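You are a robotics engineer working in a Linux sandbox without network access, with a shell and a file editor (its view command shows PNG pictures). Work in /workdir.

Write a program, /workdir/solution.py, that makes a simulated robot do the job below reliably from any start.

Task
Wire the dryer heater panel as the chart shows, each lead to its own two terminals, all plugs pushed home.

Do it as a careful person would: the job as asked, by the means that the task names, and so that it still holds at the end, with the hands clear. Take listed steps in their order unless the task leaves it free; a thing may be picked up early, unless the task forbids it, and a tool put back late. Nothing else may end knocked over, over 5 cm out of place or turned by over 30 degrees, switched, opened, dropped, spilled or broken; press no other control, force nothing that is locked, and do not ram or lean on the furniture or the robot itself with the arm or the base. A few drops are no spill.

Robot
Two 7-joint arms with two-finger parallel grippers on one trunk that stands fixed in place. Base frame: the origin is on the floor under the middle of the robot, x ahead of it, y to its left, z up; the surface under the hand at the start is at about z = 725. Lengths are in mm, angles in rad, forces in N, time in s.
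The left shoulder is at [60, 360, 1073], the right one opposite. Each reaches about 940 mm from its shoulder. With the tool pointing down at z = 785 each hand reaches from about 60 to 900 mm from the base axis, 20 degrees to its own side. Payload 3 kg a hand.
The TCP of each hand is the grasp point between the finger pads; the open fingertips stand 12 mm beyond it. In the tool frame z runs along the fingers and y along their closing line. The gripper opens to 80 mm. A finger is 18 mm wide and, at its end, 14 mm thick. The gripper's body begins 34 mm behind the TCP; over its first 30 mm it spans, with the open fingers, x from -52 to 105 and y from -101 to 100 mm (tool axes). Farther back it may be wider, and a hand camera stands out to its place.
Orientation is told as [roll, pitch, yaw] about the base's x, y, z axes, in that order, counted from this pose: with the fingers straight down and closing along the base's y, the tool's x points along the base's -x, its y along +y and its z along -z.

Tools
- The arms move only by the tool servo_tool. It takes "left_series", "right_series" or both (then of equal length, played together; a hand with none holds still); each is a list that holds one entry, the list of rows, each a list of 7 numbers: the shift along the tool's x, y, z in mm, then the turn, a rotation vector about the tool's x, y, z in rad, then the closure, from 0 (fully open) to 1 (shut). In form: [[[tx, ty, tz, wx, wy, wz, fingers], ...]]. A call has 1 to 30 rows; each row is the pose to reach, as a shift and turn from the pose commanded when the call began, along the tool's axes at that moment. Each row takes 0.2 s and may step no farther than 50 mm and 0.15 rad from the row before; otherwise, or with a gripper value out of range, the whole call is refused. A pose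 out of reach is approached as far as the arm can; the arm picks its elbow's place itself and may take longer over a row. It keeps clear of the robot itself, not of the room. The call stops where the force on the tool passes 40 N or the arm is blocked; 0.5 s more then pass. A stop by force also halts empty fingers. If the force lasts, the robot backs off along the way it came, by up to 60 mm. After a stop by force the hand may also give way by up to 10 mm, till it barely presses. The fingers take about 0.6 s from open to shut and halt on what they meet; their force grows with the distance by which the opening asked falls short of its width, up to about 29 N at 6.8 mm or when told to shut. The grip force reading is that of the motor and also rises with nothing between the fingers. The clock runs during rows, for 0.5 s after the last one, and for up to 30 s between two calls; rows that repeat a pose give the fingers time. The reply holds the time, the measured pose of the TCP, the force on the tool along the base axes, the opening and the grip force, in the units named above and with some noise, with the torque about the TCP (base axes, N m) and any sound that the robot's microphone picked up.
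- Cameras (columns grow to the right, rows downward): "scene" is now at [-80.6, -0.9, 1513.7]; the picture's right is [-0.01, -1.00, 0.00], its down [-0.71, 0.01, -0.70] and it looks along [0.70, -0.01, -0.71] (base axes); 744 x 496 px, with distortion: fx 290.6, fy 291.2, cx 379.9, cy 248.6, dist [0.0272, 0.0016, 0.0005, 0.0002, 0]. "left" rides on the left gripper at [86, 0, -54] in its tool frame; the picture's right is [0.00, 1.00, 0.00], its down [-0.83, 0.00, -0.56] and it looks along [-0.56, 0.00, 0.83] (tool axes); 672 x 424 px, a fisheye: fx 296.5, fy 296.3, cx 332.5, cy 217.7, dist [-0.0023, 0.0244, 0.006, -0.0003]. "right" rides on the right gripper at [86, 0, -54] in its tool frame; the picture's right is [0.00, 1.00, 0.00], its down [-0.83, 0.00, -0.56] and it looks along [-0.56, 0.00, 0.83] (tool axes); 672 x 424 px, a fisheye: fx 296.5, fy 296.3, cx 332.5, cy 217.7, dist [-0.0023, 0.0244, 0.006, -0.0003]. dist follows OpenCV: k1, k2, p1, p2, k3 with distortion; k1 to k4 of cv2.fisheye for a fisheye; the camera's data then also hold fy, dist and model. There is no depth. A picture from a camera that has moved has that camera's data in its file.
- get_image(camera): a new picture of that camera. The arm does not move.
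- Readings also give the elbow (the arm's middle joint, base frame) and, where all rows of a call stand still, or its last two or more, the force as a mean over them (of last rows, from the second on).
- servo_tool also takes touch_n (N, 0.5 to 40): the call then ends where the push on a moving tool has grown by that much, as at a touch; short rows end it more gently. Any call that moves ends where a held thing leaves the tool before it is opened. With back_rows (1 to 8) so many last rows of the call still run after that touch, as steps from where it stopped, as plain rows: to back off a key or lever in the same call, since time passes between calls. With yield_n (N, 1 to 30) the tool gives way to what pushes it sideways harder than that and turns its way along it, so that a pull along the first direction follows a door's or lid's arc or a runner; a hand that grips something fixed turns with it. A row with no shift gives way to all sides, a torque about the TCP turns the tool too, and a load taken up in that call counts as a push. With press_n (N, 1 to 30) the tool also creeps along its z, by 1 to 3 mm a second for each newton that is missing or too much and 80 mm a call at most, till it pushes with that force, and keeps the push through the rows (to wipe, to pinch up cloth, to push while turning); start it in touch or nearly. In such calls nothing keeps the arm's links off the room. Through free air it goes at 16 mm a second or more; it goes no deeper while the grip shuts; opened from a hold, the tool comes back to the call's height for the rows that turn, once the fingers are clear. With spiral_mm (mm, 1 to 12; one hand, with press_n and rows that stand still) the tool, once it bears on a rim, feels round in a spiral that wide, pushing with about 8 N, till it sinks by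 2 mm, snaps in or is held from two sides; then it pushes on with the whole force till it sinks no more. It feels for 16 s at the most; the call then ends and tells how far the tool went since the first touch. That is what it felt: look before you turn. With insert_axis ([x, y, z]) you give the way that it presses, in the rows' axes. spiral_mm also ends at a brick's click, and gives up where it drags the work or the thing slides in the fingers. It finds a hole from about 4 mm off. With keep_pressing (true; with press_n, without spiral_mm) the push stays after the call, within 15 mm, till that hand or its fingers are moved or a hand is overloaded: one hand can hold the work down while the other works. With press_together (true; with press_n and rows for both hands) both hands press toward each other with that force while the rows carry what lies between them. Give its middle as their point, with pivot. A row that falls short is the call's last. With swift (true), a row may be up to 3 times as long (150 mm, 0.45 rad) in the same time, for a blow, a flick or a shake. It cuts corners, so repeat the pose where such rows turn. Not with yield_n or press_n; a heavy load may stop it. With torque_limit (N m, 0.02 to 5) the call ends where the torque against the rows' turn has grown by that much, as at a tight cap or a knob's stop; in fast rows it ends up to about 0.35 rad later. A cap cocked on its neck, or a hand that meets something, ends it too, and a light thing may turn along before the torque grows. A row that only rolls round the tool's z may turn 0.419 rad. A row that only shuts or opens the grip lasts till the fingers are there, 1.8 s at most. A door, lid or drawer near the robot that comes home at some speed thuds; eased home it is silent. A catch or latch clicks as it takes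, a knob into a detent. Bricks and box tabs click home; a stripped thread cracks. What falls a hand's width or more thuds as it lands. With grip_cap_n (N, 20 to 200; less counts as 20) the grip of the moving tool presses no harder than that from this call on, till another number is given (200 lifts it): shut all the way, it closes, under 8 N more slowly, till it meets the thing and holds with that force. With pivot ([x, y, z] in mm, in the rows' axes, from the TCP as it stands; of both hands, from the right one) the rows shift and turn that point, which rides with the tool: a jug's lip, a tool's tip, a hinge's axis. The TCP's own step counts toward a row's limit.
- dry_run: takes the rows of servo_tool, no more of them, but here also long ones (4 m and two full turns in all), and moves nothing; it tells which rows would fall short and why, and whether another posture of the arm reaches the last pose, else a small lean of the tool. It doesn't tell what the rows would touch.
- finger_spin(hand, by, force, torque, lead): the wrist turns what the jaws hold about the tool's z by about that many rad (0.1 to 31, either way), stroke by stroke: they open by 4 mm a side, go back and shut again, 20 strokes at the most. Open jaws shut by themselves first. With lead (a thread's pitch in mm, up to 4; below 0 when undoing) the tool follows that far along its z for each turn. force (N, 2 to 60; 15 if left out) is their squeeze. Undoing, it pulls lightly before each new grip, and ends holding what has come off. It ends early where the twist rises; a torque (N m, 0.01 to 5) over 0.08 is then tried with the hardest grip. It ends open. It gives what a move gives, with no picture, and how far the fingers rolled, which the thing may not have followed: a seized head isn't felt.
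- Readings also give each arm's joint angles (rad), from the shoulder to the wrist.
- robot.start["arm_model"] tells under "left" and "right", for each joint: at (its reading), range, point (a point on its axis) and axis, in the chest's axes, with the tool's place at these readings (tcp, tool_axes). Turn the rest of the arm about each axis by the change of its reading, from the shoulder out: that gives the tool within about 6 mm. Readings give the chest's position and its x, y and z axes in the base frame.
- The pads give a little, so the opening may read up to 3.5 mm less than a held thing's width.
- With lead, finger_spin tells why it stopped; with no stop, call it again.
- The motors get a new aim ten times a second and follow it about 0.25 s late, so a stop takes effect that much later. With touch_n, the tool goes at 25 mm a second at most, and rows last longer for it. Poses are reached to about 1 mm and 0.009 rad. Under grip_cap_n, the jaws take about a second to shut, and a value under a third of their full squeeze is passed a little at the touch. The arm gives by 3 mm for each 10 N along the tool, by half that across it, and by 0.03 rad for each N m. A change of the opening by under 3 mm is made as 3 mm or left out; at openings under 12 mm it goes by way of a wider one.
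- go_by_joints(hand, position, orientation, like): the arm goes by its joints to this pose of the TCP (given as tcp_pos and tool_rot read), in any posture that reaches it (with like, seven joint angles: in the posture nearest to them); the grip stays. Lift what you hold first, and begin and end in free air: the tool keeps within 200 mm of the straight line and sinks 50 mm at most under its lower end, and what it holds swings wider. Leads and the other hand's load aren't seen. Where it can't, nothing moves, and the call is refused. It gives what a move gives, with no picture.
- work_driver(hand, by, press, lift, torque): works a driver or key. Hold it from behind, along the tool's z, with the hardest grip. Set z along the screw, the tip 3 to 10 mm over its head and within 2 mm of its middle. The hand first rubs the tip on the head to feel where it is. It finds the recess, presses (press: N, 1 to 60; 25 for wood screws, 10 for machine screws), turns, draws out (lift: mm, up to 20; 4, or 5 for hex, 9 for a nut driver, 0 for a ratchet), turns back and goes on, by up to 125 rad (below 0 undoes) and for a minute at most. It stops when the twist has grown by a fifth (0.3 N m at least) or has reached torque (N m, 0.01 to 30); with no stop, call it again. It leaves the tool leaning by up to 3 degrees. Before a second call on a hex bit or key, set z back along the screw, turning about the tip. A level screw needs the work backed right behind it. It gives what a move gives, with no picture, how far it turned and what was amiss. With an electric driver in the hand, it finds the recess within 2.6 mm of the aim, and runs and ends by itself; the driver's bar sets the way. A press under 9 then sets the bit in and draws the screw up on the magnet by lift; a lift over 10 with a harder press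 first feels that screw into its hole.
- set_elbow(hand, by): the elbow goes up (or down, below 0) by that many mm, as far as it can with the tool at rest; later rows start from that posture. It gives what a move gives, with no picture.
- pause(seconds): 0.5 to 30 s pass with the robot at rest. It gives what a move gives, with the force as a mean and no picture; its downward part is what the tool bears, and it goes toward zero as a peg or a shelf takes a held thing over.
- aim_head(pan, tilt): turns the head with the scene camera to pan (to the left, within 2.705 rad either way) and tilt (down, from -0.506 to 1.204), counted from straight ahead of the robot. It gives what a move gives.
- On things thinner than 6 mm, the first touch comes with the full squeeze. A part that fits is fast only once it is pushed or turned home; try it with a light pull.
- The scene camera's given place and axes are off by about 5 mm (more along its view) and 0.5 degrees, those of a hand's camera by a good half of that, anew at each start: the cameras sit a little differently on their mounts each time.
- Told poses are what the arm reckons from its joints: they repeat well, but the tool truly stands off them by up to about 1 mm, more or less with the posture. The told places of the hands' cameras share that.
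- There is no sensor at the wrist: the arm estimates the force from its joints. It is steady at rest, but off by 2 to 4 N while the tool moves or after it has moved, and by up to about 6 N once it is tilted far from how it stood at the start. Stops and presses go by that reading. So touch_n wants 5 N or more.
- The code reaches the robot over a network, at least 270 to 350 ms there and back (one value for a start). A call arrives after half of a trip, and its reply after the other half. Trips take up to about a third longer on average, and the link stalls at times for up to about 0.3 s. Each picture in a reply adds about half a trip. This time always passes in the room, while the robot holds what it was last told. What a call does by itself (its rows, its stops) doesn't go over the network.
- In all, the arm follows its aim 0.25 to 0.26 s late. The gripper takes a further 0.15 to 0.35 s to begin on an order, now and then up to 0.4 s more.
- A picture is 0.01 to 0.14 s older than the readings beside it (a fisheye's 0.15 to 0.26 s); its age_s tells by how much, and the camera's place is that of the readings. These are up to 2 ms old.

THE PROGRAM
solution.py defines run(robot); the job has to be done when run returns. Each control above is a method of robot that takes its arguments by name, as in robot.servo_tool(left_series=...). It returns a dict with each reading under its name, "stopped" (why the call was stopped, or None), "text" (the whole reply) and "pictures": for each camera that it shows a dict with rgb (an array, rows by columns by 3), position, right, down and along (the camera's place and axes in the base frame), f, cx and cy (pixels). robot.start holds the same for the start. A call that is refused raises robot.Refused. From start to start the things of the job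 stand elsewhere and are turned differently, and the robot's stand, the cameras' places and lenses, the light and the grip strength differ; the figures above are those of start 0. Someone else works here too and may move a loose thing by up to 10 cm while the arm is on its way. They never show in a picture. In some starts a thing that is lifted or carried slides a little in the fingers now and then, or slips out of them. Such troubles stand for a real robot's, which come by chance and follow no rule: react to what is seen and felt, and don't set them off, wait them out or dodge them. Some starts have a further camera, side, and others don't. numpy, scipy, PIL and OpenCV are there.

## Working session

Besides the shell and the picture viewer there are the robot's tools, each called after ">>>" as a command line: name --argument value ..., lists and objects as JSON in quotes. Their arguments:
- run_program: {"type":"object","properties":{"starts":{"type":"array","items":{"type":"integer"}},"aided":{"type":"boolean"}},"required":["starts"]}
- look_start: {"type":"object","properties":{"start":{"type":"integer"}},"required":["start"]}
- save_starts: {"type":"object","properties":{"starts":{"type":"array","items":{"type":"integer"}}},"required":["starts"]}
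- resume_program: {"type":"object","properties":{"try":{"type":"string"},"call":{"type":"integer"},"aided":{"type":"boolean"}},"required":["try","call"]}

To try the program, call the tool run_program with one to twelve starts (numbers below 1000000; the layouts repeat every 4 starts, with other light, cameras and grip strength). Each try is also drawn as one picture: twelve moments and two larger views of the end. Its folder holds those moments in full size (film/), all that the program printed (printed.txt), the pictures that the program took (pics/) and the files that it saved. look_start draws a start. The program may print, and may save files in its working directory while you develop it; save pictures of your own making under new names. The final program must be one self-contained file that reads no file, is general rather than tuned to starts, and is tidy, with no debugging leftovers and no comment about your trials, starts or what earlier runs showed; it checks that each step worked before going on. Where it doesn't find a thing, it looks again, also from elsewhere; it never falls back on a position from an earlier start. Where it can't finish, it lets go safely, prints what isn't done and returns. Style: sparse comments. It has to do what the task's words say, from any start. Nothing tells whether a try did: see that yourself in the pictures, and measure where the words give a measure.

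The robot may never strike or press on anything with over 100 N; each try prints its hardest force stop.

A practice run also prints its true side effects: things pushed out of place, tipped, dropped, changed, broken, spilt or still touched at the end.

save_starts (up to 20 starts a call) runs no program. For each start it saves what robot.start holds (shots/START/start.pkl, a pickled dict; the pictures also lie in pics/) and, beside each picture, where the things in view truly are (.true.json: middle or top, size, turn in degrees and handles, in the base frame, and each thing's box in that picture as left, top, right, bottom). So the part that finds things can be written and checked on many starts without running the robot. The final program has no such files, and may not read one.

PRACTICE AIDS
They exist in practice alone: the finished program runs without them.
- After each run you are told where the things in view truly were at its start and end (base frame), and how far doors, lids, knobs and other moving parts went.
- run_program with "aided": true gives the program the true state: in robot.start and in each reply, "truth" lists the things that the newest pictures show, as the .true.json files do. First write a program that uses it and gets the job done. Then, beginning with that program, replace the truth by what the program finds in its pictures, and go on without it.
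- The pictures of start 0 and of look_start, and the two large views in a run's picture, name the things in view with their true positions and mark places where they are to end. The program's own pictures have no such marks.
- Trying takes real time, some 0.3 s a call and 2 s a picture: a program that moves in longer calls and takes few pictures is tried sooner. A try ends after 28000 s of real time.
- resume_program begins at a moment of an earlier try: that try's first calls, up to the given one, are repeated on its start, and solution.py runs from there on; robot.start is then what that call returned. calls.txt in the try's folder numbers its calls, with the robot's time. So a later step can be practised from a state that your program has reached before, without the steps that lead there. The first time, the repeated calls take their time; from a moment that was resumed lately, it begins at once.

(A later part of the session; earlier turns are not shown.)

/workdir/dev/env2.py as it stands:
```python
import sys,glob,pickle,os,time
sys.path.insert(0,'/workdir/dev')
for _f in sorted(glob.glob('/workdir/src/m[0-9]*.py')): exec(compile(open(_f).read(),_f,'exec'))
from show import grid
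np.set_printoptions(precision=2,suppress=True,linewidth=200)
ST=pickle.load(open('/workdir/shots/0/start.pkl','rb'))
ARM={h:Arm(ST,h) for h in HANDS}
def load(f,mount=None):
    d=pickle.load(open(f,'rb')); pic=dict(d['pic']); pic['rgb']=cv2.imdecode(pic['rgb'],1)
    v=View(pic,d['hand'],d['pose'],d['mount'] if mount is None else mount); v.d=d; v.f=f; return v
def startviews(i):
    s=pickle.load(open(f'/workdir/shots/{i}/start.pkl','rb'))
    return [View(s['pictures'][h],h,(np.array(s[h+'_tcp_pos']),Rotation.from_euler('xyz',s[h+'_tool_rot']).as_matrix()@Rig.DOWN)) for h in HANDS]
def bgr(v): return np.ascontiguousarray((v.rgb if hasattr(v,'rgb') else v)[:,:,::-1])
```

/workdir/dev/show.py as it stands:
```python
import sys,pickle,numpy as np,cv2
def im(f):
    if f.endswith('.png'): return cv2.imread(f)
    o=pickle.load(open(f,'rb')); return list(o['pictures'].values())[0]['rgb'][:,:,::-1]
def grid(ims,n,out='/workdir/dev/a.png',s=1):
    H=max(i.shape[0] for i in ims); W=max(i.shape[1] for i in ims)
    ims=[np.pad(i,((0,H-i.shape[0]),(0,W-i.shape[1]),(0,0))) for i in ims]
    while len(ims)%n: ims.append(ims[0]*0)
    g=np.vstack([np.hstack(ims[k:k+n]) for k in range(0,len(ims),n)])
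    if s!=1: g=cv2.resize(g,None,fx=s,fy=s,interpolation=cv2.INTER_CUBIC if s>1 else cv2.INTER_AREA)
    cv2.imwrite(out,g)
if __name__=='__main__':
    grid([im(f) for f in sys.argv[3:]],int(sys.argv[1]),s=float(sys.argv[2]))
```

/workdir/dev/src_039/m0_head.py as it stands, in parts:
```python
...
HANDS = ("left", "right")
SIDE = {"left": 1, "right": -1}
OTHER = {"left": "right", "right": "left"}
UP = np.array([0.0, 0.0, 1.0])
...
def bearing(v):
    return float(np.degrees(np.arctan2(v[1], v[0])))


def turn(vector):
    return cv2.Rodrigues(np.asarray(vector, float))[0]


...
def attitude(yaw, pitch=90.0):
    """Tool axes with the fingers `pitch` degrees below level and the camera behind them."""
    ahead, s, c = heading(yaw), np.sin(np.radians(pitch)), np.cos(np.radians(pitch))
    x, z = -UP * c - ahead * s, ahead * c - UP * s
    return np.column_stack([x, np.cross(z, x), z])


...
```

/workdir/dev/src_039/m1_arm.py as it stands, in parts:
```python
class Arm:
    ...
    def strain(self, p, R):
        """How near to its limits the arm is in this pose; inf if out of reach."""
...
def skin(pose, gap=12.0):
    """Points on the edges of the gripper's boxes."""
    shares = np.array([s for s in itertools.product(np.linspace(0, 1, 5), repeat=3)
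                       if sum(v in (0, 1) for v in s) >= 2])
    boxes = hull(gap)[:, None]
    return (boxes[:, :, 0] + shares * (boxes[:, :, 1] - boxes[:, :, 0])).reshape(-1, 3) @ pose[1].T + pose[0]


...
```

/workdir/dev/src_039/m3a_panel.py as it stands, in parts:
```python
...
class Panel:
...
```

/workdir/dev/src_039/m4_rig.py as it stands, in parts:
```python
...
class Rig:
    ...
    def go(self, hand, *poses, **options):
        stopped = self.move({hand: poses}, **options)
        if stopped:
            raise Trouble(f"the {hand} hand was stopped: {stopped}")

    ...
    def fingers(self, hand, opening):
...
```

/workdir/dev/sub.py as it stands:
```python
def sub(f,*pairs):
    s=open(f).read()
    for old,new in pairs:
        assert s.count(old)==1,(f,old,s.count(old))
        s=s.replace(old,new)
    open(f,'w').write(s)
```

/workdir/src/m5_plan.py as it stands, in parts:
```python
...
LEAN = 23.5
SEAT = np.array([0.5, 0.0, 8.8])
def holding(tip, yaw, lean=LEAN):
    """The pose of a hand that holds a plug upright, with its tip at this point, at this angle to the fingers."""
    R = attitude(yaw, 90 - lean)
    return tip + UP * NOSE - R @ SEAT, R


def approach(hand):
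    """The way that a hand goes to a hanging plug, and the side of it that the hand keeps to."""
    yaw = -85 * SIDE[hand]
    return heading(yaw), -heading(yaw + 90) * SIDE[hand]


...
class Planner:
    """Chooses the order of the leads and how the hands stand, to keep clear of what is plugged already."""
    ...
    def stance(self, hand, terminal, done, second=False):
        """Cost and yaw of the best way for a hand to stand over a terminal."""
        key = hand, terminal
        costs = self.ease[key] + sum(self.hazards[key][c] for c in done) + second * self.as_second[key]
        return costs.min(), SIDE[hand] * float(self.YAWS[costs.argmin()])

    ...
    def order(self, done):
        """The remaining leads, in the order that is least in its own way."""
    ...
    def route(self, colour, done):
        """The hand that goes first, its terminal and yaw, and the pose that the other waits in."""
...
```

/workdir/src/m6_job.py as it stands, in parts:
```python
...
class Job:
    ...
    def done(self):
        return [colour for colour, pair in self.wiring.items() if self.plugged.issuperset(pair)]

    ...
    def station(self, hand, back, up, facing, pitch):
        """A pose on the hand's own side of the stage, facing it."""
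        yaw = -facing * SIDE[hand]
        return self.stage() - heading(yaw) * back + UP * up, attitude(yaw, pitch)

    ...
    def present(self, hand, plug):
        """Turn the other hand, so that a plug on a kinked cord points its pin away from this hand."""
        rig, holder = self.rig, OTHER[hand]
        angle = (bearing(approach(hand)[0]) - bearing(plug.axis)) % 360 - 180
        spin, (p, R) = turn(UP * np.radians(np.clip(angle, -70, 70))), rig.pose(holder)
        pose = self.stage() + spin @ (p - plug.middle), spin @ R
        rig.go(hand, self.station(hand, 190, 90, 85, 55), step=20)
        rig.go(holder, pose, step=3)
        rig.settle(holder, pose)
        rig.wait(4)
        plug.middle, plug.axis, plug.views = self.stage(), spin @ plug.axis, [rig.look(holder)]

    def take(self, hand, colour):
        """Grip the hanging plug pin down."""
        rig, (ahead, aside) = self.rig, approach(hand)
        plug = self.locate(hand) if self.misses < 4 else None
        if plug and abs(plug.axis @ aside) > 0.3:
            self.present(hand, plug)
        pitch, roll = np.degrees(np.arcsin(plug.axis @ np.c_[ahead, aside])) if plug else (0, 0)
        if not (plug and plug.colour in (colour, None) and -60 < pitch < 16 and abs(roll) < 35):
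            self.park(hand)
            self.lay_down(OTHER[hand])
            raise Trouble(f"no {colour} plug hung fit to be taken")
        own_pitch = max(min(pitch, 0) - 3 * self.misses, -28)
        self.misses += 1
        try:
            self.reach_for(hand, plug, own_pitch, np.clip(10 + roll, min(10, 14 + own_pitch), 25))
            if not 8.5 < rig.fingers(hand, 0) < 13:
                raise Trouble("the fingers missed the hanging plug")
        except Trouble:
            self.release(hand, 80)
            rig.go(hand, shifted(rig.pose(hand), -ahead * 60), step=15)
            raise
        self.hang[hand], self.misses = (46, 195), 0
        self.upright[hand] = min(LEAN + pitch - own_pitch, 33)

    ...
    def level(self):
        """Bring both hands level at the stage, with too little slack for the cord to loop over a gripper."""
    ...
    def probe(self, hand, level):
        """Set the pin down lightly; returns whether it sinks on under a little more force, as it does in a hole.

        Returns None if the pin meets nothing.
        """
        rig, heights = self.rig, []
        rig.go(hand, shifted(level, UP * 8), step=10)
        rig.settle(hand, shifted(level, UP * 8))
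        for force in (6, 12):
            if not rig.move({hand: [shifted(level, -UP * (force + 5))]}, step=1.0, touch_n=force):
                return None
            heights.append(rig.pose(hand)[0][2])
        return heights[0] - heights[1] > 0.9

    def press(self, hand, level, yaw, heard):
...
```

>>> run_program --starts '[56,57,58,59]' --aided true

```text
start 56: the program ran to its end; ended at 2440 s after 1168 calls; force stops 0; side effects: none; picture: runs/049_start56/film.png
truly, at the start (base frame, mm): red lead middle [766.0, -243.0, 728.0]; red plug middle [640.0, -283.0, 730.0], turned -173.0 degrees; red plug middle [883.0, -176.0, 730.0], turned -150.0 degrees; orange lead middle [742.0, 393.0, 728.0]; orange plug middle [609.0, 413.0, 730.0], turned 178.0 degrees; orange plug middle [875.0, 375.0, 730.0], turned 164.0 degrees; yellow lead middle [787.0, 302.0, 728.0]; yellow plug middle [652.0, 296.0, 730.0], turned -171.0 degrees; yellow plug middle [921.0, 310.0, 730.0], turned 176.0 degrees; blue lead middle [693.0, 272.0, 728.0]; blue plug middle [559.0, 267.0, 730.0], turned -170.0 degrees; blue plug middle [828.0, 278.0, 730.0], turned 177.0 degrees; purple lead middle [790.0, -241.0, 729.0]; purple plug middle [658.0, -212.0, 730.0], turned 160.0 degrees; purple plug middle [923.0, -261.0, 730.0], turned -174.0 degrees; white lead middle [792.0, -363.0, 728.0]
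truly, at the end (base frame, mm): red lead middle [705.0, 89.0, 796.0]; red plug middle [690.0, 161.0, 772.0], turned 60.0 degrees; red plug middle [690.0, 49.0, 772.0], turned 151.0 degrees; orange lead middle [756.0, -28.0, 818.0]; orange plug middle [689.0, 11.0, 773.0], turned 60.0 degrees; orange plug middle [790.0, -101.0, 772.0], turned -99.0 degrees; yellow lead middle [746.0, -106.0, 817.0]; yellow plug middle [690.0, -139.0, 772.0], turned 44.0 degrees; yellow plug middle [790.0, -139.0, 772.0], turned -120.0 degrees; blue lead middle [739.0, -39.0, 814.0]; blue plug middle [690.0, -101.0, 772.0], turned -49.0 degrees; blue plug middle [790.0, 11.0, 772.0], turned -115.0 degrees; purple lead middle [789.0, 99.0, 841.0]; purple plug middle [790.0, 49.0, 773.0], turned 99.0 degrees; purple plug middle [790.0, 161.0, 772.0], turned 60.0 degrees; white lead middle [752.0, 173.0, 826.0]
T R2 132 purple left
Setback 132 purple _pi2<plug_second regrip
FAULT F1 290 blue right [790.3   7.9 940.5]
Setback 293 blue _carry2<plug_first what it held left the tool
Setback 335 blue reach_for<take the hanging plug gave way to the gripper
FAULT R1 506 white left
Setback 506 white _pi2<plug_first regrip
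FAULT L 622 red
Setback 630 red take no red plug hung fit to be taken
FAULT R2 867 orange left
Setback 867 orange _pi2<plug_second regrip
FAULT G 1055 yellow left [696.9 -45.  881.5]
Setback 1062 yellow confirm_grips a plug slipped in the fingers
All leads are plugged in as the chart shows.

start 57: the program ran to its end; ended at 3658 s after 1772 calls; force stops 0; side effects: heater blue lead b is still touched; picture: runs/049_start57/film.png
truly, at the start (base frame, mm): red lead middle [771.0, -229.0, 729.0]; red plug middle [646.0, -280.0, 730.0], turned -166.0 degrees; red plug middle [895.0, -177.0, 730.0], turned -156.0 degrees; orange lead middle [770.0, 429.0, 728.0]; orange plug middle [636.0, 444.0, 730.0], turned -180.0 degrees; orange plug middle [904.0, 416.0, 730.0], turned 167.0 degrees; yellow lead middle [689.0, 289.0, 728.0]; yellow plug middle [554.0, 296.0, 730.0], turned -177.0 degrees; yellow plug middle [823.0, 283.0, 730.0], turned 170.0 degrees; blue lead middle [754.0, 327.0, 728.0]; blue plug middle [619.0, 333.0, 730.0], turned -175.0 degrees; blue plug middle [889.0, 323.0, 730.0], turned 172.0 degrees; purple lead middle [765.0, -235.0, 728.0]; purple plug middle [632.0, -218.0, 730.0], turned -171.0 degrees; purple plug middle [898.0, -251.0, 730.0], turned 172.0 degrees; white lead middle [678.0, -359.0, 728.0]
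truly, at the end (base frame, mm): red lead middle [705.0, 106.0, 840.0]; red plug middle [690.0, 49.0, 772.0], turned 74.0 degrees; red plug middle [690.0, 161.0, 772.0], turned 100.0 degrees; orange lead middle [757.0, -26.0, 812.0]; orange plug middle [690.0, 11.0, 772.0], turned 70.0 degrees; orange plug middle [790.0, -101.0, 772.0], turned -87.0 degrees; yellow lead middle [745.0, -110.0, 823.0]; yellow plug middle [689.0, -139.0, 772.0], turned -9.0 degrees; yellow plug middle [790.0, -139.0, 772.0], turned -90.0 degrees; blue lead middle [575.0, 12.0, 909.0]; blue plug middle [568.0, 32.0, 793.0], turned 86.0 degrees; blue plug middle [629.0, 22.0, 1000.0], turned -78.0 degrees; purple lead middle [784.0, 100.0, 841.0]; purple plug middle [790.0, 49.0, 772.0], turned 100.0 degrees; purple plug middle [790.0, 161.0, 772.0], turned 61.0 degrees; white lead middle [748.0, 172.0, 824.0]
gripper
Setback 1471 blue take no blue plug hung fit to be taken
Setback 1519 blue reach_for<take the hanging plug gave way to the gripper
Setback 1562 blue reach_for<take the hanging plug gave way to the gripper
Setback 1609 blue reach_for<take the hanging plug gave way to the gripper
Setback 1686 blue reach_for<take the hanging plug gave way to the gripper
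Setback 1725 blue reach_for<take the hanging plug gave way to the gripper
Setback 1770 blue reach_for<take the hanging plug gave way to the gripper
EXC _attempt:1531 < connect:1400 < work:1425 < run:1432 < run:1541 RuntimeError('too many')

start 58: the program ran to its end; ended at 3303 s after 1423 calls; force stops 1, the hardest at 40 N; side effects: none; picture: runs/049_start58/film.png
truly, at the start (base frame, mm): red lead middle [756.0, -323.0, 729.0]; red plug middle [631.0, -273.0, 730.0], turned 160.0 degrees; red plug middle [883.0, -367.0, 730.0], turned 164.0 degrees; orange lead middle [797.0, 425.0, 728.0]; orange plug middle [662.0, 429.0, 730.0], turned -175.0 degrees; orange plug middle [932.0, 421.0, 730.0], turned 171.0 degrees; yellow lead middle [703.0, 267.0, 728.0]; yellow plug middle [570.0, 246.0, 730.0], turned -165.0 degrees; yellow plug middle [836.0, 288.0, 730.0], turned -178.0 degrees; blue lead middle [772.0, 308.0, 728.0]; blue plug middle [638.0, 325.0, 730.0], turned -180.0 degrees; blue plug middle [906.0, 292.0, 730.0], turned 167.0 degrees; purple lead middle [679.0, -211.0, 728.0]; purple plug middle [548.0, -180.0, 730.0], turned 173.0 degrees; purple plug middle [811.0, -241.0, 730.0], turned 160.0 degrees; white lead middle [773.0, -304.0, 728.0]
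truly, at the end (base frame, mm): red lead middle [720.0, 97.0, 817.0]; red plug middle [690.0, 49.0, 772.0], turned -29.0 degrees; red plug middle [690.0, 161.0, 772.0], turned 41.0 degrees; orange lead middle [760.0, -27.0, 807.0]; orange plug middle [691.0, 11.0, 772.0], turned 37.0 degrees; orange plug middle [790.0, -101.0, 772.0], turned -69.0 degrees; yellow lead middle [745.0, -105.0, 816.0]; yellow plug middle [690.0, -139.0, 772.0], turned 46.0 degrees; yellow plug middle [790.0, -139.0, 772.0], turned -77.0 degrees; blue lead middle [755.0, -58.0, 812.0]; blue plug middle [690.0, -101.0, 772.0], turned -40.0 degrees; purple lead middle [536.0, -165.0, 727.0]; purple plug middle [616.0, -138.0, 735.0], turned -27.0 degrees; purple plug middle [489.0, -150.0, 658.0], turned 153.0 degrees; white lead middle [687.0, -214.0, 734.0]; white plug middle [609.0, -203.0, 732.0], turned -25.0 degrees
 -0.5 -0.3] end -11.3 15 -1.4/-1.4 -1.5/-1.5 -1.7/-6.0 P4+
FAULT F1 1070 orange right [ 791.7 -101.5  940.7]
Setback 1073 orange _carry2<plug_first what it held left the tool
FAULT R1 1231 yellow right
Setback 1231 yellow _pi2<plug_first regrip
Setback 1353 purple grasp<lift the fingers missed the purple lead
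Setback 1375 purple grasp<lift the fingers missed the purple lead
Setback 1399 purple grasp<lift the fingers missed the purple lead
Setback 1421 purple grasp<lift the fingers missed the purple lead
EXC _attempt:1531 < connect:1400 < work:1425 < run:1432 < run:1541 RuntimeError('too many')

start 59: the program ran to its end; ended at 2276 s after 1066 calls; force stops 0; side effects: none; picture: runs/049_start59/film.png
truly, at the start (base frame, mm): red lead middle [679.0, -275.0, 728.0]; red plug middle [545.0, -266.0, 730.0], turned -177.0 degrees; red plug middle [814.0, -281.0, 730.0], turned 172.0 degrees; orange lead middle [766.0, 412.0, 728.0]; orange plug middle [635.0, 443.0, 730.0], turned 173.0 degrees; orange plug middle [898.0, 383.0, 730.0], turned 160.0 degrees; yellow lead middle [751.0, 272.0, 728.0]; yellow plug middle [620.0, 303.0, 730.0], turned 173.0 degrees; yellow plug middle [882.0, 241.0, 730.0], turned 159.0 degrees; blue lead middle [695.0, 376.0, 728.0]; blue plug middle [572.0, 431.0, 730.0], turned 164.0 degrees; blue plug middle [819.0, 323.0, 730.0], turned 151.0 degrees; purple lead middle [735.0, -226.0, 728.0]; purple plug middle [601.0, -219.0, 730.0], turned -176.0 degrees; purple plug middle [870.0, -232.0, 730.0], turned 170.0 degrees; white lead middle [707.0, -358.0, 728.0]
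truly, at the end (base frame, mm): red lead middle [699.0, 87.0, 790.0]; red plug middle [690.0, 161.0, 772.0], turned 30.0 degrees; red plug middle [690.0, 49.0, 772.0], turned 152.0 degrees; orange lead middle [758.0, -27.0, 820.0]; orange plug middle [691.0, 11.0, 773.0], turned 60.0 degrees; orange plug middle [790.0, -101.0, 772.0], turned -100.0 degrees; yellow lead middle [752.0, -110.0, 817.0]; yellow plug middle [690.0, -140.0, 772.0], turned 0.0 degrees; yellow plug middle [790.0, -139.0, 772.0], turned -101.0 degrees; blue lead middle [742.0, -38.0, 819.0]; blue plug middle [690.0, -101.0, 772.0], turned -69.0 degrees; blue plug middle [790.0, 10.0, 773.0], turned -116.0 degrees; purple lead middle [797.0, 98.0, 840.0]; purple plug middle [790.0, 49.0, 772.0], turned 84.0 degrees; purple plug middle [790.0, 161.0, 772.0], turned 72.0 degrees; white lead middle [752.0, 171.0, 822.0]
FAULT H 105 purple right [788.6  46.6 804.3]
Setback 108 purple confirm_grips<push_in<_pi2<plug_first a plug slipped in the fingers
FAULT R2 285 blue left
Setback 285 blue _pi2<plug_second regrip
FAULT F1 453 white left [790.4 201.2 941.9]
Setback 456 white _carry2<plug_first what it held left the tool
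FAULT R1 633 red right
Setback 633 red _pi2<plug_first regrip
FAULT L 731 orange
Setback 739 orange take no orange plug hung fit to be taken
FAULT R2 962 yellow left
Setback 962 yellow _pi2<plug_second regrip
All leads are plugged in as the chart shows.
```

```bash
cd /workdir; grep -v "^   \[" runs/049_start57/log.txt | grep -v "seated" | sed -n '/===== blue/,$p' | cut -c1-150 | head -70
```

```text
===== blue 237 513.2
   lifted 247 left [622.8 333.1 739.5] 11.0 (58, 234.0)
   hang 264 right [ 0.5 -6.6 -3.2] err [-0.3  0.3  3.8] tilt (1, -94.0) [ 0. -3.] [97. 86. 89.] blue
   pushed 1.1
   taken right ahead 2.4 left -0.1 down 6.3 tilt 12 gap 11.2 lean 24
   hang 289 left [ 2.8 -0.2 -3. ] err [-0.1  1.7  3. ] tilt (3, -88.0) [0. 1.] [96. 90. 89.] blue
   pushed 0.2
   taken left ahead 2.2 left 0.8 down 5.4 tilt 11 gap 11.2 lean 24
FAULT F1 302 blue right [788.2   9.2 942.6]
Setback 305 blue _carry2<plug_first what it held left the tool
   hang 328 right [ 2.1 11.6  9.2] err [-0.8  0.5  3.2] tilt (46, -87.0) [  5. -45.] [66. 60. 95.] blue
   pushed 3.6
   pushed 7.3
   pushed 12.0
Setback 348 blue reach_for<take the hanging plug gave way to the gripper
   hang 369 right [ 2.3 11.2  8.6] err [-0.6  0.1  3.6] tilt (46, -87.0) [  3. -45.] [67. 62. 95.] blue
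   pushed 4.0
   pushed 7.8
   pushed 11.6
Setback 387 blue reach_for<take the hanging plug gave way to the gripper
   hang 408 right [ 2.3 11.4  8.6] err [-0.6  0.3  3.6] tilt (46, -87.0) [  3. -45.] [67. 61. 95.] blue
   pushed 3.6
   pushed 6.6
   pushed 10.7
Setback 424 blue reach_for<take the hanging plug gave way to the gripper
   hang 445 right [ 2.4 11.4  9.2] err [-0.5  0.3  4.2] tilt (46, -87.0) [  5. -45.] [67. 61. 95.] blue
   pushed 2.6
   pushed 5.5
   pushed 9.6
Setback 461 blue reach_for<take the hanging plug gave way to the gripper
Setback 476 blue take no blue plug hung fit to be taken
   lifted 490 left [597.  354.8 739.5] 10.1 (58, 234.0)
   hang 507 right [-37.3  28.5  25.1] err [-0.1  1.4  4.1] tilt (55, 88.0) [  3. -53.] [24. 65. 87.] blue
   pushed -21.1
Setback 517 blue reach_for<take the hanging plug gave way to the gripper
   hang 538 right [-37.2  28.9  25.6] err [-0.   1.8  4.6] tilt (55, 88.0) [  3. -53.] [23. 65. 88.] blue
   pushed -29.8
Setback 546 blue reach_for<take the hanging plug gave way to the gripper
===== white 574 1164.5
   lifted 588 right [ 546.  -371.4  739.3] 11.0 (58, 234.0)
   hang 605 left [ 1.5  7.2 -2.8] err None tilt None [0. 0.] [86. 73. 85.] None
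   pushed 1.2
   hang 634 right [-4.1  2.5  0.9] err None tilt None [-2. -3.] [89. 86. 84.] None
   pushed 0.0
FAULT R1 644 white left
Setback 644 white _pi2<plug_first regrip
   hang 664 left [ 0.5 -3.9 10.8] err None tilt None [ 2. 37.] [81. 54. 96.] None
   pushed 0.2
   in 697 T7 left -90.0 shift [-0.2 -0.  -0.2] end -6.5 2 2.7/-1.5 P7+
   in 720 T1 right 10.0 shift [-2.   0.1  0. ] end -7.6 2 -0.3/-2.8 P4+
===== red 739 1525.8
   lifted 753 right [ 643.4 -282.7  739.9] 11.0 (58, 234.0)
FAULT L 756 red
Setback 764 red take no red plug hung fit to be taken
   lifted 782 right [ 689.5 -321.6  739.5] 11.3 (58, 234.0)
   hang 799 left [ 1.4  4.4 10.6] err [-0.5  1.3  3.6] tilt (18, 84.0) [ 0. 18.] [97. 86. 93.] red
   pushed 0.4
   taken left ahead 1.5 left 0.5 down 6.4 tilt 20 gap 11.2 lean 24
   hang 824 right [-6.1  3.3  0.5] err [-0.9  1.2  3.5] tilt (13, 86.0) [ -3. -12.] [88. 89. 95.] red
   pushed 0.1
   taken right ahead 0.6 left 0.1 down 3.1 tilt 17 gap 11.2 lean 24
   hover right ahead 0.5 left -0.3 down 3.4 tilt 0 gap 11.2 lean 24
   in 854 T3 right 80.0 shift [ 0.2 -0.6  0.1] end -10.3 2 -1.4/-4.3 P3+
   hover left ahead 0.8 left 0.2 down 6.3 tilt 1 gap 11.0 lean 24
   in 874 T2 left -50.0 shift [ 0.1 -0.3 -0.2] end -6.6 2 2.2/-1.6 P3+
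===== orange 893 1838.0
   lifted 903 left [638.4 444.1 739.9] 11.0 (58, 234.0)
   hang 920 right [ 0.  -6.7 -2.9] err [-0.8  0.2  3.1] tilt (1, -92.0) [3. 0.] [92. 82. 88.] orange
   pushed 1.6
   taken right ahead 1.6 left -0.8 down 6.0 tilt 12 gap 11.3 lean 24
```

```bash
cd /workdir; grep -v "^   \[" runs/049_start58/log.txt | grep -v "seated" | grep -E "=====|FAULT|Setback|SLOW|probes|press|present|OUT|hover" | cut -c1-170 | head -80
```

```text
===== purple 30 68.9
   hover right ahead -0.3 left -0.2 down 1.5 tilt 2 gap 11.0 lean 24
FAULT G 114 purple left [756.6 179.8 880.1]
Setback 121 purple confirm_grips a plug slipped in the fingers
   presented 155 [ -3. -42.] [(array([ 0.1,  2.8, -1. ]), 44, -112.0)]
Setback 168 purple go<sight<push_in<_pi2<plug_first the right hand was stopped: it fell short
Setback 173 purple go<sight<push_in<_pi2<plug_first the right hand was stopped: it fell short
Setback 178 purple go<sight<push_in<_pi2<plug_first the right hand was stopped: it fell short
Setback 185 purple go<sight<push_in<_pi2<plug_first the right hand was stopped: it fell short
Setback 192 purple go<sight<push_in<_pi2<plug_first the right hand was stopped: it fell short
   hover right ahead 5.4 left -0.5 down 9.7 tilt 7 gap 9.4 lean 9
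Setback 209 purple go<probe<push_in<_pi2<plug_first the right hand was stopped: it fell short
   hover right ahead 5.2 left -0.1 down 9.5 tilt 10 gap 9.4 lean 9
Setback 226 purple go<probe<push_in<_pi2<plug_first the right hand was stopped: it fell short
===== blue 256 717.3
FAULT R1 321 blue right
Setback 321 blue _pi2<plug_first regrip
   hover right ahead 1.9 left 0.4 down 0.6 tilt 1 gap 9.9 lean 12
   hover left ahead 1.4 left 0.1 down 3.3 tilt 1 gap 9.8 lean 24
===== white 413 1054.2
   hover right ahead 0.3 left -0.9 down 0.8 tilt 1 gap 11.0 lean 24
FAULT H 488 white right [690.  198.3 803.1]
   probes 12.2/12.2 11.8/11.6 11.6/11.4 10.9/11.0 11.1/11.1 10.8/10.8
   probes 12.2/12.2 11.8/11.6 11.6/11.4 10.9/11.0 11.1/11.1 10.8/10.8 10.8/10.8 10.6/10.5 10.1/10.2 8.0/8.1 8.1/8.0 7.9/7.9 7.8/7.6 7.7/7.6
   press failed 640 12.2/12.2 11.8/11.6 11.6/11.4 10.9/11.0 11.1/11.1 10.8/10.8 10.8/10.8 10.6/10.5 10.1/10.2 8.0/8.1 8.1/8.0 7.9/7.9 7.8/7.6 7.7/7.6 7.8/7.4 7.5/7.4 7.8/
   pressed right ahead 11.5 left -0.8 down 0.1 tilt 89 gap 9.4 lean 24
Setback 642 white push_in<_pi2<plug_first the plug did not go into terminal 1
Setback 674 white go<sight<push_in<_pi2<plug_first the right hand was stopped: it fell short
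Setback 679 white go<sight<push_in<_pi2<plug_first the right hand was stopped: it fell short
Setback 684 white go<sight<push_in<_pi2<plug_first the right hand was stopped: it fell short
Setback 689 white go<sight<push_in<_pi2<plug_first the right hand was stopped: it fell short
Setback 694 white go<sight<push_in<_pi2<plug_first the right hand was stopped: it fell short
Setback 699 white go<sight<push_in<_pi2<plug_first the right hand was stopped: it fell short
Setback 704 white go<sight<push_in<_pi2<plug_first the right hand was stopped: it fell short
===== red 734 1854.0
   hover left ahead 4.0 left 0.5 down 0.3 tilt 1 gap 9.9 lean 24
FAULT R2 825 red right
Setback 825 red _pi2<plug_second regrip
   hover left ahead 2.4 left -0.1 down 0.7 tilt 2 gap 9.8 lean 24
   hover right ahead 5.6 left -0.6 down -1.8 tilt 2 gap 9.9 lean 21
   probes -1.6/-1.6 -1.4/-1.4 -1.5/-1.5 -1.6/-1.5 -1.4/-1.5 -1.5/-1.5
   probes -1.6/-1.6 -1.4/-1.4 -1.5/-1.5 -1.6/-1.5 -1.4/-1.5 -1.5/-1.5 -1.5/-1.5 -1.7/-1.6 -1.3/-1.3 -1.5/-1.5 -1.5/-1.5 -1.4/-1.4 -1.5/-1.5 -1.7/-6.0
SLOW in 988 T3 right -0.0 shift [ 0.3 -0.5 -0.3] end -11.3 15 -1.4/-1.4 -1.5/-1.5 -1.7/-6.0 P4+
===== orange 1007 2415.8
FAULT F1 1070 orange right [ 791.7 -101.5  940.7]
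Setback 1073 orange _carry2<plug_first what it held left the tool
   hover right ahead 0.0 left -0.2 down 0.6 tilt 0 gap 11.2 lean 22
   hover left ahead 0.6 left -0.9 down 1.7 tilt 1 gap 11.0 lean 24
===== yellow 1163 2741.9
FAULT R1 1231 yellow right
Setback 1231 yellow _pi2<plug_first regrip
   hover right ahead 2.2 left -0.3 down 3.4 tilt 2 gap 10.9 lean 13
   hover left ahead 2.4 left -0.5 down 2.0 tilt 1 gap 11.0 lean 24
===== purple 1338 3121.9
Setback 1353 purple grasp<lift the fingers missed the purple lead
Setback 1375 purple grasp<lift the fingers missed the purple lead
Setback 1399 purple grasp<lift the fingers missed the purple lead
Setback 1421 purple grasp<lift the fingers missed the purple lead
```

```bash
cd /workdir; cat > /tmp/e.py <<'EOF'
exec(open('dev/sub.py').read())
sub('src/m6_job.py',
('''        """Turn the other hand, so that a plug on a kinked cord points its pin away from this hand."""
''','''        """Turn a plug on a kinked cord till its pin points away from this hand, and raise it for a flat grip."""
'''),
('''        pose = self.stage() + spin @ (p - plug.middle), spin @ R
        rig.go(hand, self.station(hand, 190, 90, 85, 55), step=20)
''','''        place = self.stage() + UP * 40
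        pose = place + spin @ (p - plug.middle), spin @ R
        rig.go(hand, self.station(hand, 170, 90, 85, 45), step=20)
'''),
('''plug.middle, plug.axis, plug.views = self.stage(), spin''','''plug.middle, plug.axis, plug.views = place, spin'''),
('''        if plug and abs(plug.axis @ aside) > 0.3:
''','''        if plug and (abs(plug.axis @ aside) > 0.25 or plug.axis @ ahead < -0.3):
'''),
('''max(min(pitch, 0) - 3 * self.misses, -28)''','''max(min(pitch, 0) - 3 * self.misses, -48)'''),
('''np.clip(10 + roll, min(10, 14 + own_pitch), 25))''','''np.clip(10 + roll, 10 + own_pitch / 3, 25))'''),
('''min(LEAN + pitch - own_pitch, 33)''','''np.clip(LEAN + pitch - own_pitch, 18, 33)'''),
('''        Returns None if the pin meets nothing.
''','''        Returns None if the pin is far from where it should be in the fingers.
'''),
('''        return heights[0] - heights[1] > 0.9
''','''        return heights[0] - heights[1] > 0.9 if heights[1] < level[0][2] + 7 else None
'''),
)
EOF
python3 /tmp/e.py; cat > /tmp/t.py <<'EOF'
exec(open('/workdir/dev/env2.py').read())
panel=Panel([740,29.5,761.5],0)
W={'red':(1,2),'orange':(3,10),'yellow':(5,11),'blue':(4,9),'purple':(7,8),'white':(0,6)}
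pl=Planner(ARM,panel,W); done=[]
for c in pl.order([]):
    first,t,yaw,_=pl.route(c,done); o=sum(W[c])-t; y2=pl.stance(OTHER[first],o,done,True)[1]
    for h,tt,y in ((first,t,yaw),(OTHER[first],o,y2)):
        print(c,h,tt+1,y,[round(ARM[h].strain(*holding(panel.sockets[tt]+UP*z,y,l)),2) for l in (9,18,23.5,33) for z in (-9,30)])
    done.append(c)
stage=np.array([568,29,835.])
for h in HANDS:
    ahead,aside=approach(h)
    for pitch in (-20,-35,-48):
        out=[]
        for roll in (-6,10,25):
            R=turn(ahead*np.radians(roll)*SIDE[h])@attitude(bearing(ahead),90-LEAN+pitch)
            g=(stage-R@SEAT+aside*11,R); S=skin(g,80)
            out.append((round(ARM[h].strain(*g),2),round(S[:,2].min()),round(S[S[:,2]<790][:,0].max(initial=0))))
        print(h,pitch,out)
EOF
python3 /tmp/t.py
```

```text
purple right 9 70.0 [inf, inf, 0.21, 0.04, 0.03, 0.03, 0.03, 0.03]
purple left 8 -90.0 [0.01, 0.01, 0.01, 0.01, 0.02, 0.01, 0.02, 0.02]
blue right 10 80.0 [1.04, 0.36, 0.03, 0.02, 0.03, 0.02, 0.03, 0.03]
blue left 5 -40.0 [0.03, 0.02, 0.03, 0.03, 0.04, 0.04, 0.07, 0.06]
white left 7 -90.0 [0.01, 0.01, 0.01, 0.01, 0.02, 0.01, 0.02, 0.02]
white right 1 10.0 [inf, inf, 0.29, 0.09, 0.06, 0.06, 0.08, 0.07]
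red right 2 30.0 [0.06, 0.04, 0.04, 0.04, 0.05, 0.05, 0.07, 0.07]
red left 3 0.0 [0.02, 0.02, 0.04, 0.04, 0.06, 0.05, 0.17, 0.09]
orange right 11 110.0 [0.02, 0.02, 0.02, 0.02, 0.02, 0.02, 0.05, 0.03]
orange left 4 30.0 [0.03, 0.03, 0.04, 0.04, 0.11, 0.06, 0.3, 0.29]
yellow right 12 90.0 [0.01, 0.01, 0.02, 0.01, 0.02, 0.01, 0.02, 0.02]
yellow left 6 30.0 [0.22, 0.09, 0.06, 0.06, 0.07, 0.06, inf, inf]
left -20 [(0.06, 805, 0), (0.14, 804, 0), (1.21, 803, 0)]
left -35 [(0.07, 778, 559), (0.19, 777, 573), (0.71, 778, 579)]
left -48 [(0.09, 755, 560), (0.1, 755, 578), (1.21, 757, 596)]
right -20 [(0.06, 805, 0), (0.13, 804, 0), (1.27, 803, 0)]
right -35 [(0.08, 778, 559), (0.2, 777, 573), (0.99, 778, 579)]
right -48 [(0.09, 755, 560), (0.11, 755, 578), (1.27, 757, 596)]
```

```bash
cd /workdir; sed -i 's/own_pitch, 18, 33)/own_pitch, 18, 29)/' src/m6_job.py; sed -i 's/\[-600:\]/[-330:]/' dev/x4.py; ./build.sh src/dbg.py dev/x4.py dev/x10.py
```

```text
1593 solution.py
```

>>> run_program --starts '[57,58,60,63]' --aided true

```text
start 57: the program ran to its end; ended at 2419 s after 1125 calls; force stops 0; side effects: none; picture: runs/050_start57/film.png
truly, at the start (base frame, mm): red lead middle [771.0, -229.0, 729.0]; red plug middle [646.0, -280.0, 730.0], turned -166.0 degrees; red plug middle [895.0, -177.0, 730.0], turned -156.0 degrees; orange lead middle [770.0, 429.0, 728.0]; orange plug middle [636.0, 444.0, 730.0], turned -180.0 degrees; orange plug middle [904.0, 416.0, 730.0], turned 167.0 degrees; yellow lead middle [689.0, 289.0, 728.0]; yellow plug middle [554.0, 296.0, 730.0], turned -177.0 degrees; yellow plug middle [823.0, 283.0, 730.0], turned 170.0 degrees; blue lead middle [754.0, 327.0, 728.0]; blue plug middle [619.0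, 333.0, 730.0], turned -175.0 degrees; blue plug middle [889.0, 323.0, 730.0], turned 172.0 degrees; purple lead middle [765.0, -235.0, 728.0]; purple plug middle [632.0, -218.0, 730.0], turned -171.0 degrees; purple plug middle [898.0, -251.0, 730.0], turned 172.0 degrees; white lead middle [678.0, -359.0, 728.0]
truly, at the end (base frame, mm): red lead middle [703.0, 84.0, 797.0]; red plug middle [690.0, 161.0, 772.0], turned 26.0 degrees; red plug middle [690.0, 49.0, 772.0], turned 151.0 degrees; orange lead middle [755.0, -28.0, 822.0]; orange plug middle [690.0, 10.0, 772.0], turned 60.0 degrees; orange plug middle [790.0, -101.0, 773.0], turned -98.0 degrees; yellow lead middle [744.0, -111.0, 827.0]; yellow plug middle [690.0, -140.0, 772.0], turned 1.0 degrees; yellow plug middle [790.0, -139.0, 772.0], turned -63.0 degrees; blue lead middle [740.0, -43.0, 815.0]; blue plug middle [690.0, -101.0, 772.0], turned -68.0 degrees; blue plug middle [790.0, 10.0, 773.0], turned -127.0 degrees; purple lead middle [808.0, 98.0, 834.0]; purple plug middle [790.0, 49.0, 772.0], turned 41.0 degrees; purple plug middle [790.0, 161.0, 772.0], turned 60.0 degrees; white lead middle [749.0, 172.0, 824.0]
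tback 471 white _pi2<plug_first regrip
FAULT L 582 red
Setback 590 red take no red plug hung fit to be taken
FAULT R2 811 orange left
Setback 811 orange _pi2<plug_second regrip
FAULT G 1012 yellow left [694.5 -44.9 882.8]
Setback 1019 yellow confirm_grips a plug slipped in the fingers
All leads are plugged in as the chart shows.

start 58: the program ran to its end; ended at 2436 s after 1125 calls; force stops 0; side effects: none; picture: runs/050_start58/film.png
truly, at the start (base frame, mm): red lead middle [756.0, -323.0, 729.0]; red plug middle [631.0, -273.0, 730.0], turned 160.0 degrees; red plug middle [883.0, -367.0, 730.0], turned 164.0 degrees; orange lead middle [797.0, 425.0, 728.0]; orange plug middle [662.0, 429.0, 730.0], turned -175.0 degrees; orange plug middle [932.0, 421.0, 730.0], turned 171.0 degrees; yellow lead middle [703.0, 267.0, 728.0]; yellow plug middle [570.0, 246.0, 730.0], turned -165.0 degrees; yellow plug middle [836.0, 288.0, 730.0], turned -178.0 degrees; blue lead middle [772.0, 308.0, 728.0]; blue plug middle [638.0, 325.0, 730.0], turned -180.0 degrees; blue plug middle [906.0, 292.0, 730.0], turned 167.0 degrees; purple lead middle [679.0, -211.0, 728.0]; purple plug middle [548.0, -180.0, 730.0], turned 173.0 degrees; purple plug middle [811.0, -241.0, 730.0], turned 160.0 degrees; white lead middle [773.0, -304.0, 728.0]
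truly, at the end (base frame, mm): red lead middle [715.0, 94.0, 793.0]; red plug middle [690.0, 161.0, 772.0], turned 60.0 degrees; red plug middle [691.0, 49.0, 773.0], turned 152.0 degrees; orange lead middle [759.0, -28.0, 820.0]; orange plug middle [690.0, 11.0, 772.0], turned 25.0 degrees; orange plug middle [790.0, -101.0, 772.0], turned -74.0 degrees; yellow lead middle [748.0, -105.0, 816.0]; yellow plug middle [690.0, -139.0, 772.0], turned 19.0 degrees; yellow plug middle [790.0, -139.0, 773.0], turned -92.0 degrees; blue lead middle [740.0, -43.0, 814.0]; blue plug middle [690.0, -101.0, 772.0], turned -67.0 degrees; blue plug middle [790.0, 11.0, 772.0], turned -105.0 degrees; purple lead middle [813.0, 112.0, 790.0]; purple plug middle [790.0, 161.0, 772.0], turned 84.0 degrees; purple plug middle [790.0, 49.0, 772.0], turned -139.0 degrees; white lead middle [754.0, 171.0, 817.0]
lug_first a plug slipped in the fingers
FAULT R2 687 red left
Setback 687 red _pi2<plug_second regrip
FAULT F1 854 orange right [ 792.2 -102.7  940. ]
Setback 857 orange _carry2<plug_first what it held left the tool
FAULT R1 1019 yellow right
Setback 1019 yellow _pi2<plug_first regrip
All leads are plugged in as the chart shows.

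start 60: the program ran to its end; ended at 2582 s after 1184 calls; force stops 0; side effects: none; picture: runs/050_start60/film.png
truly, at the start (base frame, mm): red lead middle [766.0, -244.0, 728.0]; red plug middle [640.0, -283.0, 730.0], turned -173.0 degrees; red plug middle [882.0, -177.0, 730.0], turned -150.0 degrees; orange lead middle [742.0, 393.0, 728.0]; orange plug middle [609.0, 413.0, 730.0], turned 178.0 degrees; orange plug middle [875.0, 374.0, 730.0], turned 164.0 degrees; yellow lead middle [787.0, 302.0, 728.0]; yellow plug middle [652.0, 296.0, 730.0], turned -171.0 degrees; yellow plug middle [921.0, 309.0, 730.0], turned 176.0 degrees; blue lead middle [694.0, 272.0, 728.0]; blue plug middle [559.0, 267.0, 730.0], turned -170.0 degrees; blue plug middle [828.0, 278.0, 730.0], turned 177.0 degrees; purple lead middle [790.0, -241.0, 729.0]; purple plug middle [658.0, -212.0, 730.0], turned 160.0 degrees; purple plug middle [923.0, -261.0, 730.0], turned -174.0 degrees; white lead middle [792.0, -363.0, 728.0]
truly, at the end (base frame, mm): red lead middle [706.0, 89.0, 790.0]; red plug middle [690.0, 161.0, 772.0], turned 60.0 degrees; red plug middle [691.0, 49.0, 773.0], turned 150.0 degrees; orange lead middle [756.0, -29.0, 824.0]; orange plug middle [689.0, 10.0, 773.0], turned 3.0 degrees; orange plug middle [790.0, -101.0, 772.0], turned -74.0 degrees; yellow lead middle [749.0, -109.0, 813.0]; yellow plug middle [689.0, -140.0, 773.0], turned 3.0 degrees; yellow plug middle [790.0, -140.0, 772.0], turned -89.0 degrees; blue lead middle [736.0, -27.0, 812.0]; blue plug middle [689.0, -101.0, 773.0], turned -71.0 degrees; blue plug middle [790.0, 11.0, 772.0], turned -108.0 degrees; purple lead middle [792.0, 99.0, 841.0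]; purple plug middle [790.0, 49.0, 772.0], turned 81.0 degrees; purple plug middle [790.0, 161.0, 773.0], turned 62.0 degrees; white lead middle [750.0, 176.0, 797.0]
ack 577 white push_in<_pi2<plug_second the plug did not go into terminal 1
FAULT R1 744 red right
Setback 744 red _pi2<plug_first regrip
FAULT L 850 orange
Setback 858 orange take no orange plug hung fit to be taken
FAULT R2 1080 yellow left
Setback 1080 yellow _pi2<plug_second regrip
All leads are plugged in as the chart shows.

start 63: the program ran to its end; ended at 2336 s after 1110 calls; force stops 0; side effects: none; picture: runs/050_start63/film.png
truly, at the start (base frame, mm): red lead middle [679.0, -275.0, 728.0]; red plug middle [545.0, -266.0, 730.0], turned -177.0 degrees; red plug middle [814.0, -281.0, 730.0], turned 172.0 degrees; orange lead middle [766.0, 412.0, 728.0]; orange plug middle [635.0, 443.0, 730.0], turned 173.0 degrees; orange plug middle [898.0, 383.0, 730.0], turned 160.0 degrees; yellow lead middle [751.0, 272.0, 728.0]; yellow plug middle [620.0, 303.0, 730.0], turned 173.0 degrees; yellow plug middle [882.0, 241.0, 730.0], turned 159.0 degrees; blue lead middle [695.0, 376.0, 728.0]; blue plug middle [572.0, 431.0, 730.0], turned 164.0 degrees; blue plug middle [819.0, 323.0, 730.0], turned 151.0 degrees; purple lead middle [735.0, -226.0, 728.0]; purple plug middle [601.0, -219.0, 730.0], turned -176.0 degrees; purple plug middle [870.0, -232.0, 730.0], turned 170.0 degrees; white lead middle [707.0, -358.0, 728.0]
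truly, at the end (base frame, mm): red lead middle [713.0, 93.0, 797.0]; red plug middle [690.0, 161.0, 772.0], turned 42.0 degrees; red plug middle [689.0, 49.0, 772.0], turned -180.0 degrees; orange lead middle [755.0, -27.0, 821.0]; orange plug middle [690.0, 11.0, 772.0], turned 21.0 degrees; orange plug middle [790.0, -101.0, 772.0], turned -79.0 degrees; yellow lead middle [748.0, -106.0, 806.0]; yellow plug middle [690.0, -139.0, 772.0], turned 30.0 degrees; yellow plug middle [790.0, -139.0, 772.0], turned -102.0 degrees; blue lead middle [741.0, -34.0, 818.0]; blue plug middle [690.0, -101.0, 772.0], turned -41.0 degrees; blue plug middle [790.0, 11.0, 772.0], turned -109.0 degrees; purple lead middle [791.0, 99.0, 841.0]; purple plug middle [790.0, 49.0, 772.0], turned 84.0 degrees; purple plug middle [790.0, 161.0, 772.0], turned 63.0 degrees; white lead middle [750.0, 179.0, 834.0]
 [723.8 289.9 880.1]
Setback 671 red confirm_grips a plug slipped in the fingers
FAULT R1 840 orange right
Setback 840 orange _pi2<plug_first regrip
FAULT H 1007 yellow right [ 790.6 -141.2  804.8]
Setback 1011 yellow confirm_grips<push_in<_pi2<plug_first a plug slipped in the fingers
All leads are plugged in as the chart shows.
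```

```bash
cd /workdir; for s in 57 58 60 63; do echo == $s; grep -v "^   \[" runs/050_start$s/log.txt | grep -E "FAULT|Setback|SLOW|probes|pressed|press f|present|OUT|NOHANG|stopped" | grep -v -E "regrip|FAULT R" | cut -c1-130; done; grep -h "^   \[" runs/050_*/log.txt | sed 's/^ *\[[0-9]* //; s/t=[0-9.]*//; s/[0-9.]\+/N/g' | cut -c1-110 | sort | uniq -c | sort -rn | head
```

```text
== 57
   presented 160 [-3. 34.] [(array([ 1., -3., 37.]), 35, 72.0)]
FAULT F1 295 blue right [787.8   7.7 942.5]
Setback 298 blue _carry2<plug_first what it held left the tool
   presented 326 [ -3. -41.] [(array([-0.,  1., 36.]), 44, -92.0)]
   presented 496 [-3. 34.] []
FAULT L 582 red
Setback 590 red take no red plug hung fit to be taken
   presented 842 [-3. 33.] [(array([ 3., -2., 37.]), 34, -52.0)]
FAULT G 1012 yellow left [694.5 -44.9 882.8]
Setback 1019 yellow confirm_grips a plug slipped in the fingers
   presented 1052 [-2. 21.] [(array([-0., -3., 37.]), 23, -103.0)]
== 58
FAULT G 123 purple left [756.8 179.5 881.7]
Setback 130 purple confirm_grips a plug slipped in the fingers
   presented 164 [ -4. -47.] [(array([-0.8, -0.8, 40. ]), 46, -126.0)]
   presented 320 [ -3. -43.] [(array([ 0.2,  2.2, 39. ]), 44, -86.0)]
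FAULT H 469 white left [790.7 203.8 803.3]
Setback 473 white confirm_grips<push_in<_pi2<plug_first a plug slipped in the fingers
   presented 503 [-3. 43.] []
   presented 719 [-3. 41.] [(array([ 1.2, -1.8, 39. ]), 42, 71.0)]
FAULT F1 854 orange right [ 792.2 -102.7  940. ]
Setback 857 orange _carry2<plug_first what it held left the tool
   presented 887 [ -3. -35.] [(array([ 0.2,  1.2, 39. ]), 37, -88.0)]
   presented 1046 [ -3. -38.] [(array([ 1.2,  1.2, 39. ]), 39, -82.0)]
== 60
FAULT H 116 purple right [788.2  45.1 803.2]
Setback 139 purple push_in<_pi2<plug_first the plug did not go into terminal 9
   presented 340 [-3. 33.] [(array([-1. , -1.2, 38. ]), 36, -142.0)]
FAULT F1 484 white left [789.  199.4 941.5]
Setback 487 white _carry2<plug_first what it held left the tool
   presented 514 [-3. 31.] []
Setback 577 white push_in<_pi2<plug_second the plug did not go into terminal 1
FAULT L 850 orange
Setback 858 orange take no orange plug hung fit to be taken
   presented 1114 [-3. 34.] [(array([ 1. , -1.2, 37. ]), 37, -109.0)]
== 63
FAULT L 210 blue
Setback 218 blue take no blue plug hung fit to be taken
Setback 419 white reach_for<take the hanging plug gave way to the gripper
   presented 503 [ -2. -27.] []
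FAULT G 664 red left [723.8 289.9 880.1]
Setback 671 red confirm_grips a plug slipped in the fingers
   presented 704 [-4. 47.] [(array([-2.1, -2.3, 37. ]), 47, 81.0)]
   presented 867 [ -3. -37.] [(array([ 1.9,  3.7, 37. ]), 40, -90.0)]
FAULT H 1007 yellow right [ 790.6 -141.2  804.8]
Setback 1011 yellow confirm_grips<push_in<_pi2<plug_first a plug slipped in the fingers
   presented 1038 [ -3. -41.] [(array([ 0.9,  0.7, 37. ]), 43, -93.0)]
     10 servo_tool ] ['heard: pop']
      2    [N  N N] {'red': (N, N), 'orange': (N, N), 'yellow': (N, N), 'blue': (N, N), 'purple': (N, N), 'white': (N,
      2    [N   N N] {'red': (N, N), 'orange': (N, N), 'yellow': (N, N), 'blue': (N, N), 'purple': (N, N), 'white': (N
```

```bash
cd /workdir; grep -v "^   \[" runs/050_start60/log.txt | sed -n '/===== white/,/===== red/p' | cut -c1-150; grep -v "^   \[" runs/050_start63/log.txt | sed -n '/===== white/,/===== red/p' | cut -c1-150; ls runs/050_start60 | grep -E "v05[5-8]"; sed -n 555,580p runs/050_start60/calls.txt | tr '\n' ';'
```

```text
===== white 415 914.1
   lifted 429 right [ 658.3 -373.6  740. ] 10.9 (58, 234.0)
   hang 446 left [ 2.3  7.3 -7. ] err [   2.3   65.4 -231. ] tilt (92, -26.0) [-2.  0.] [85. 71. 87.] None
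   pushed 1.2
   taken left ahead 0.9 left 0.8 down 0.9 tilt 13 gap 11.4 lean 24
   hang 472 right [-4.1  0.8  1.8] err [-1.1 -1.   1.8] tilt (2, 85.0) [-3. -2.] [90. 91. 83.] None
   pushed 0.2
   taken right ahead 3.3 left 0.2 down 1.3 tilt 14 gap 11.2 lean 24
FAULT F1 484 white left [789.  199.4 941.5]
Setback 487 white _carry2<plug_first what it held left the tool
   hang 510 left [ -3.6  -7.5 -28.9] err [-1.5 -1.3  2.1] tilt (33, 66.0) [ 9. 30.] [83. 84. 94.] None
   presented 514 [-3. 31.] []
   pushed -0.1
   taken left ahead 129.7 left 62.3 down -164.2 tilt 73 gap 11.2 lean 24
   hover left ahead 107.0 left -65.5 down -82.2 tilt 49 gap 11.2 lean 24
   in 543 T7 left -90.0 shift [-0.   0.1 -0.2] end -8.6 2 0.1/-2.7 P3+
   hover right ahead 1.5 left 0.6 down 1.1 tilt 50 gap 9.9 lean 24
Setback 577 white push_in<_pi2<plug_second the plug did not go into terminal 1
   hang 604 right [3.1 4.9 6.6] err [-0.9 -1.   0.6] tilt (14, 116.0) [ -4. -12.] [92. 71. 90.] None
   pushed -0.0
   taken right ahead 2.9 left 0.2 down -0.3 tilt 20 gap 10.1 lean 24
   hover left ahead -2.6 left -0.2 down 1.9 tilt 2 gap 11.2 lean 24
   in 631 T7 left -90.0 shift [-0.1  0.4 -0.3] end -9.8 2 -1.3/-3.8 P4+
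   hover right ahead 2.6 left -0.1 down 0.5 tilt 2 gap 10.1 lean 24
   in 655 T1 right 10.0 shift [-0.4  0.6  0.1] end -10.0 2 -0.4/-4.4 P5+
   seated 5:20/126 10:48/133 8:-2/83 9:48/92 1:34/143 7:34/131
===== red 674 1482.5
===== white 350 732.7
   lifted 364 right [ 583.  -315.6  739.8] 10.7 (58, 234.0)
   hang 381 left [ 1.9  5.7 -3.8] err None tilt None [-2.  0.] [89. 72. 86.] None
   pushed 1.2
   hang 409 right [-3.3  1.8  1. ] err None tilt None [0. 0.] [92. 83. 73.] None
   pushed -27.2
Setback 419 white reach_for<take the hanging plug gave way to the gripper
   hang 440 right [-3.9  2.  -0.3] err None tilt None [-2.  0.] [93. 90. 77.] None
   pushed 0.4
   in 468 T7 left -90.0 shift [-0.1  0.5  0.1] end -8.6 2 -0.3/-2.7 P4+
FAULT R2 472 white right
Setback 472 white _pi2<plug_second regrip
   hang 499 right [-11.    5.2   8.7] err None tilt None [ -5. -27.] [86. 85. 85.] None
   presented 503 [ -2. -27.] []
   pushed 0.1
   in 533 T7 left -90.0 shift [ 0.4  0.4 -0. ] end -9.6 2 -1.5/-4.1 P3+
   in 554 T1 right 10.0 shift [-0.1 -0.8  0.3] end -7.4 2 0.9/-1.6 P4+
   seated 5:15/111 10:49/125 8:18/89 9:46/87 1:34/127 7:26/99
===== red 573 1200.8
v0551_right_sight.pkl
v0552_right_hover.pkl
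v0578_left_setback.pkl
v0579_right_setback.pkl
555 1221.0 s servo_tool;556 1222.8 s servo_tool;557 1223.9 s servo_tool;558 1225.0 s servo_tool;559 1226.1 s servo_tool;560 1227.4 s servo_tool;561 1232.6 s servo_tool;562 1235.5 s servo_tool;563 1237.1 s servo_tool;564 1238.2 s servo_tool;565 1239.3 s servo_tool;566 1240.4 s servo_tool;567 1241.6 s servo_tool;568 1246.1 s servo_tool;569 1249.2 s servo_tool;570 1251.2 s servo_tool;571 1252.2 s servo_tool;572 1253.3 s servo_tool;573 1254.3 s servo_tool;574 1255.4 s servo_tool;575 1260.5 s servo_tool;576 1263.4 s servo_tool;577 1265.5 s servo_tool;578 1265.8 s get_image;579 1266.4 s get_image;580 1267.6 s servo_tool;
```

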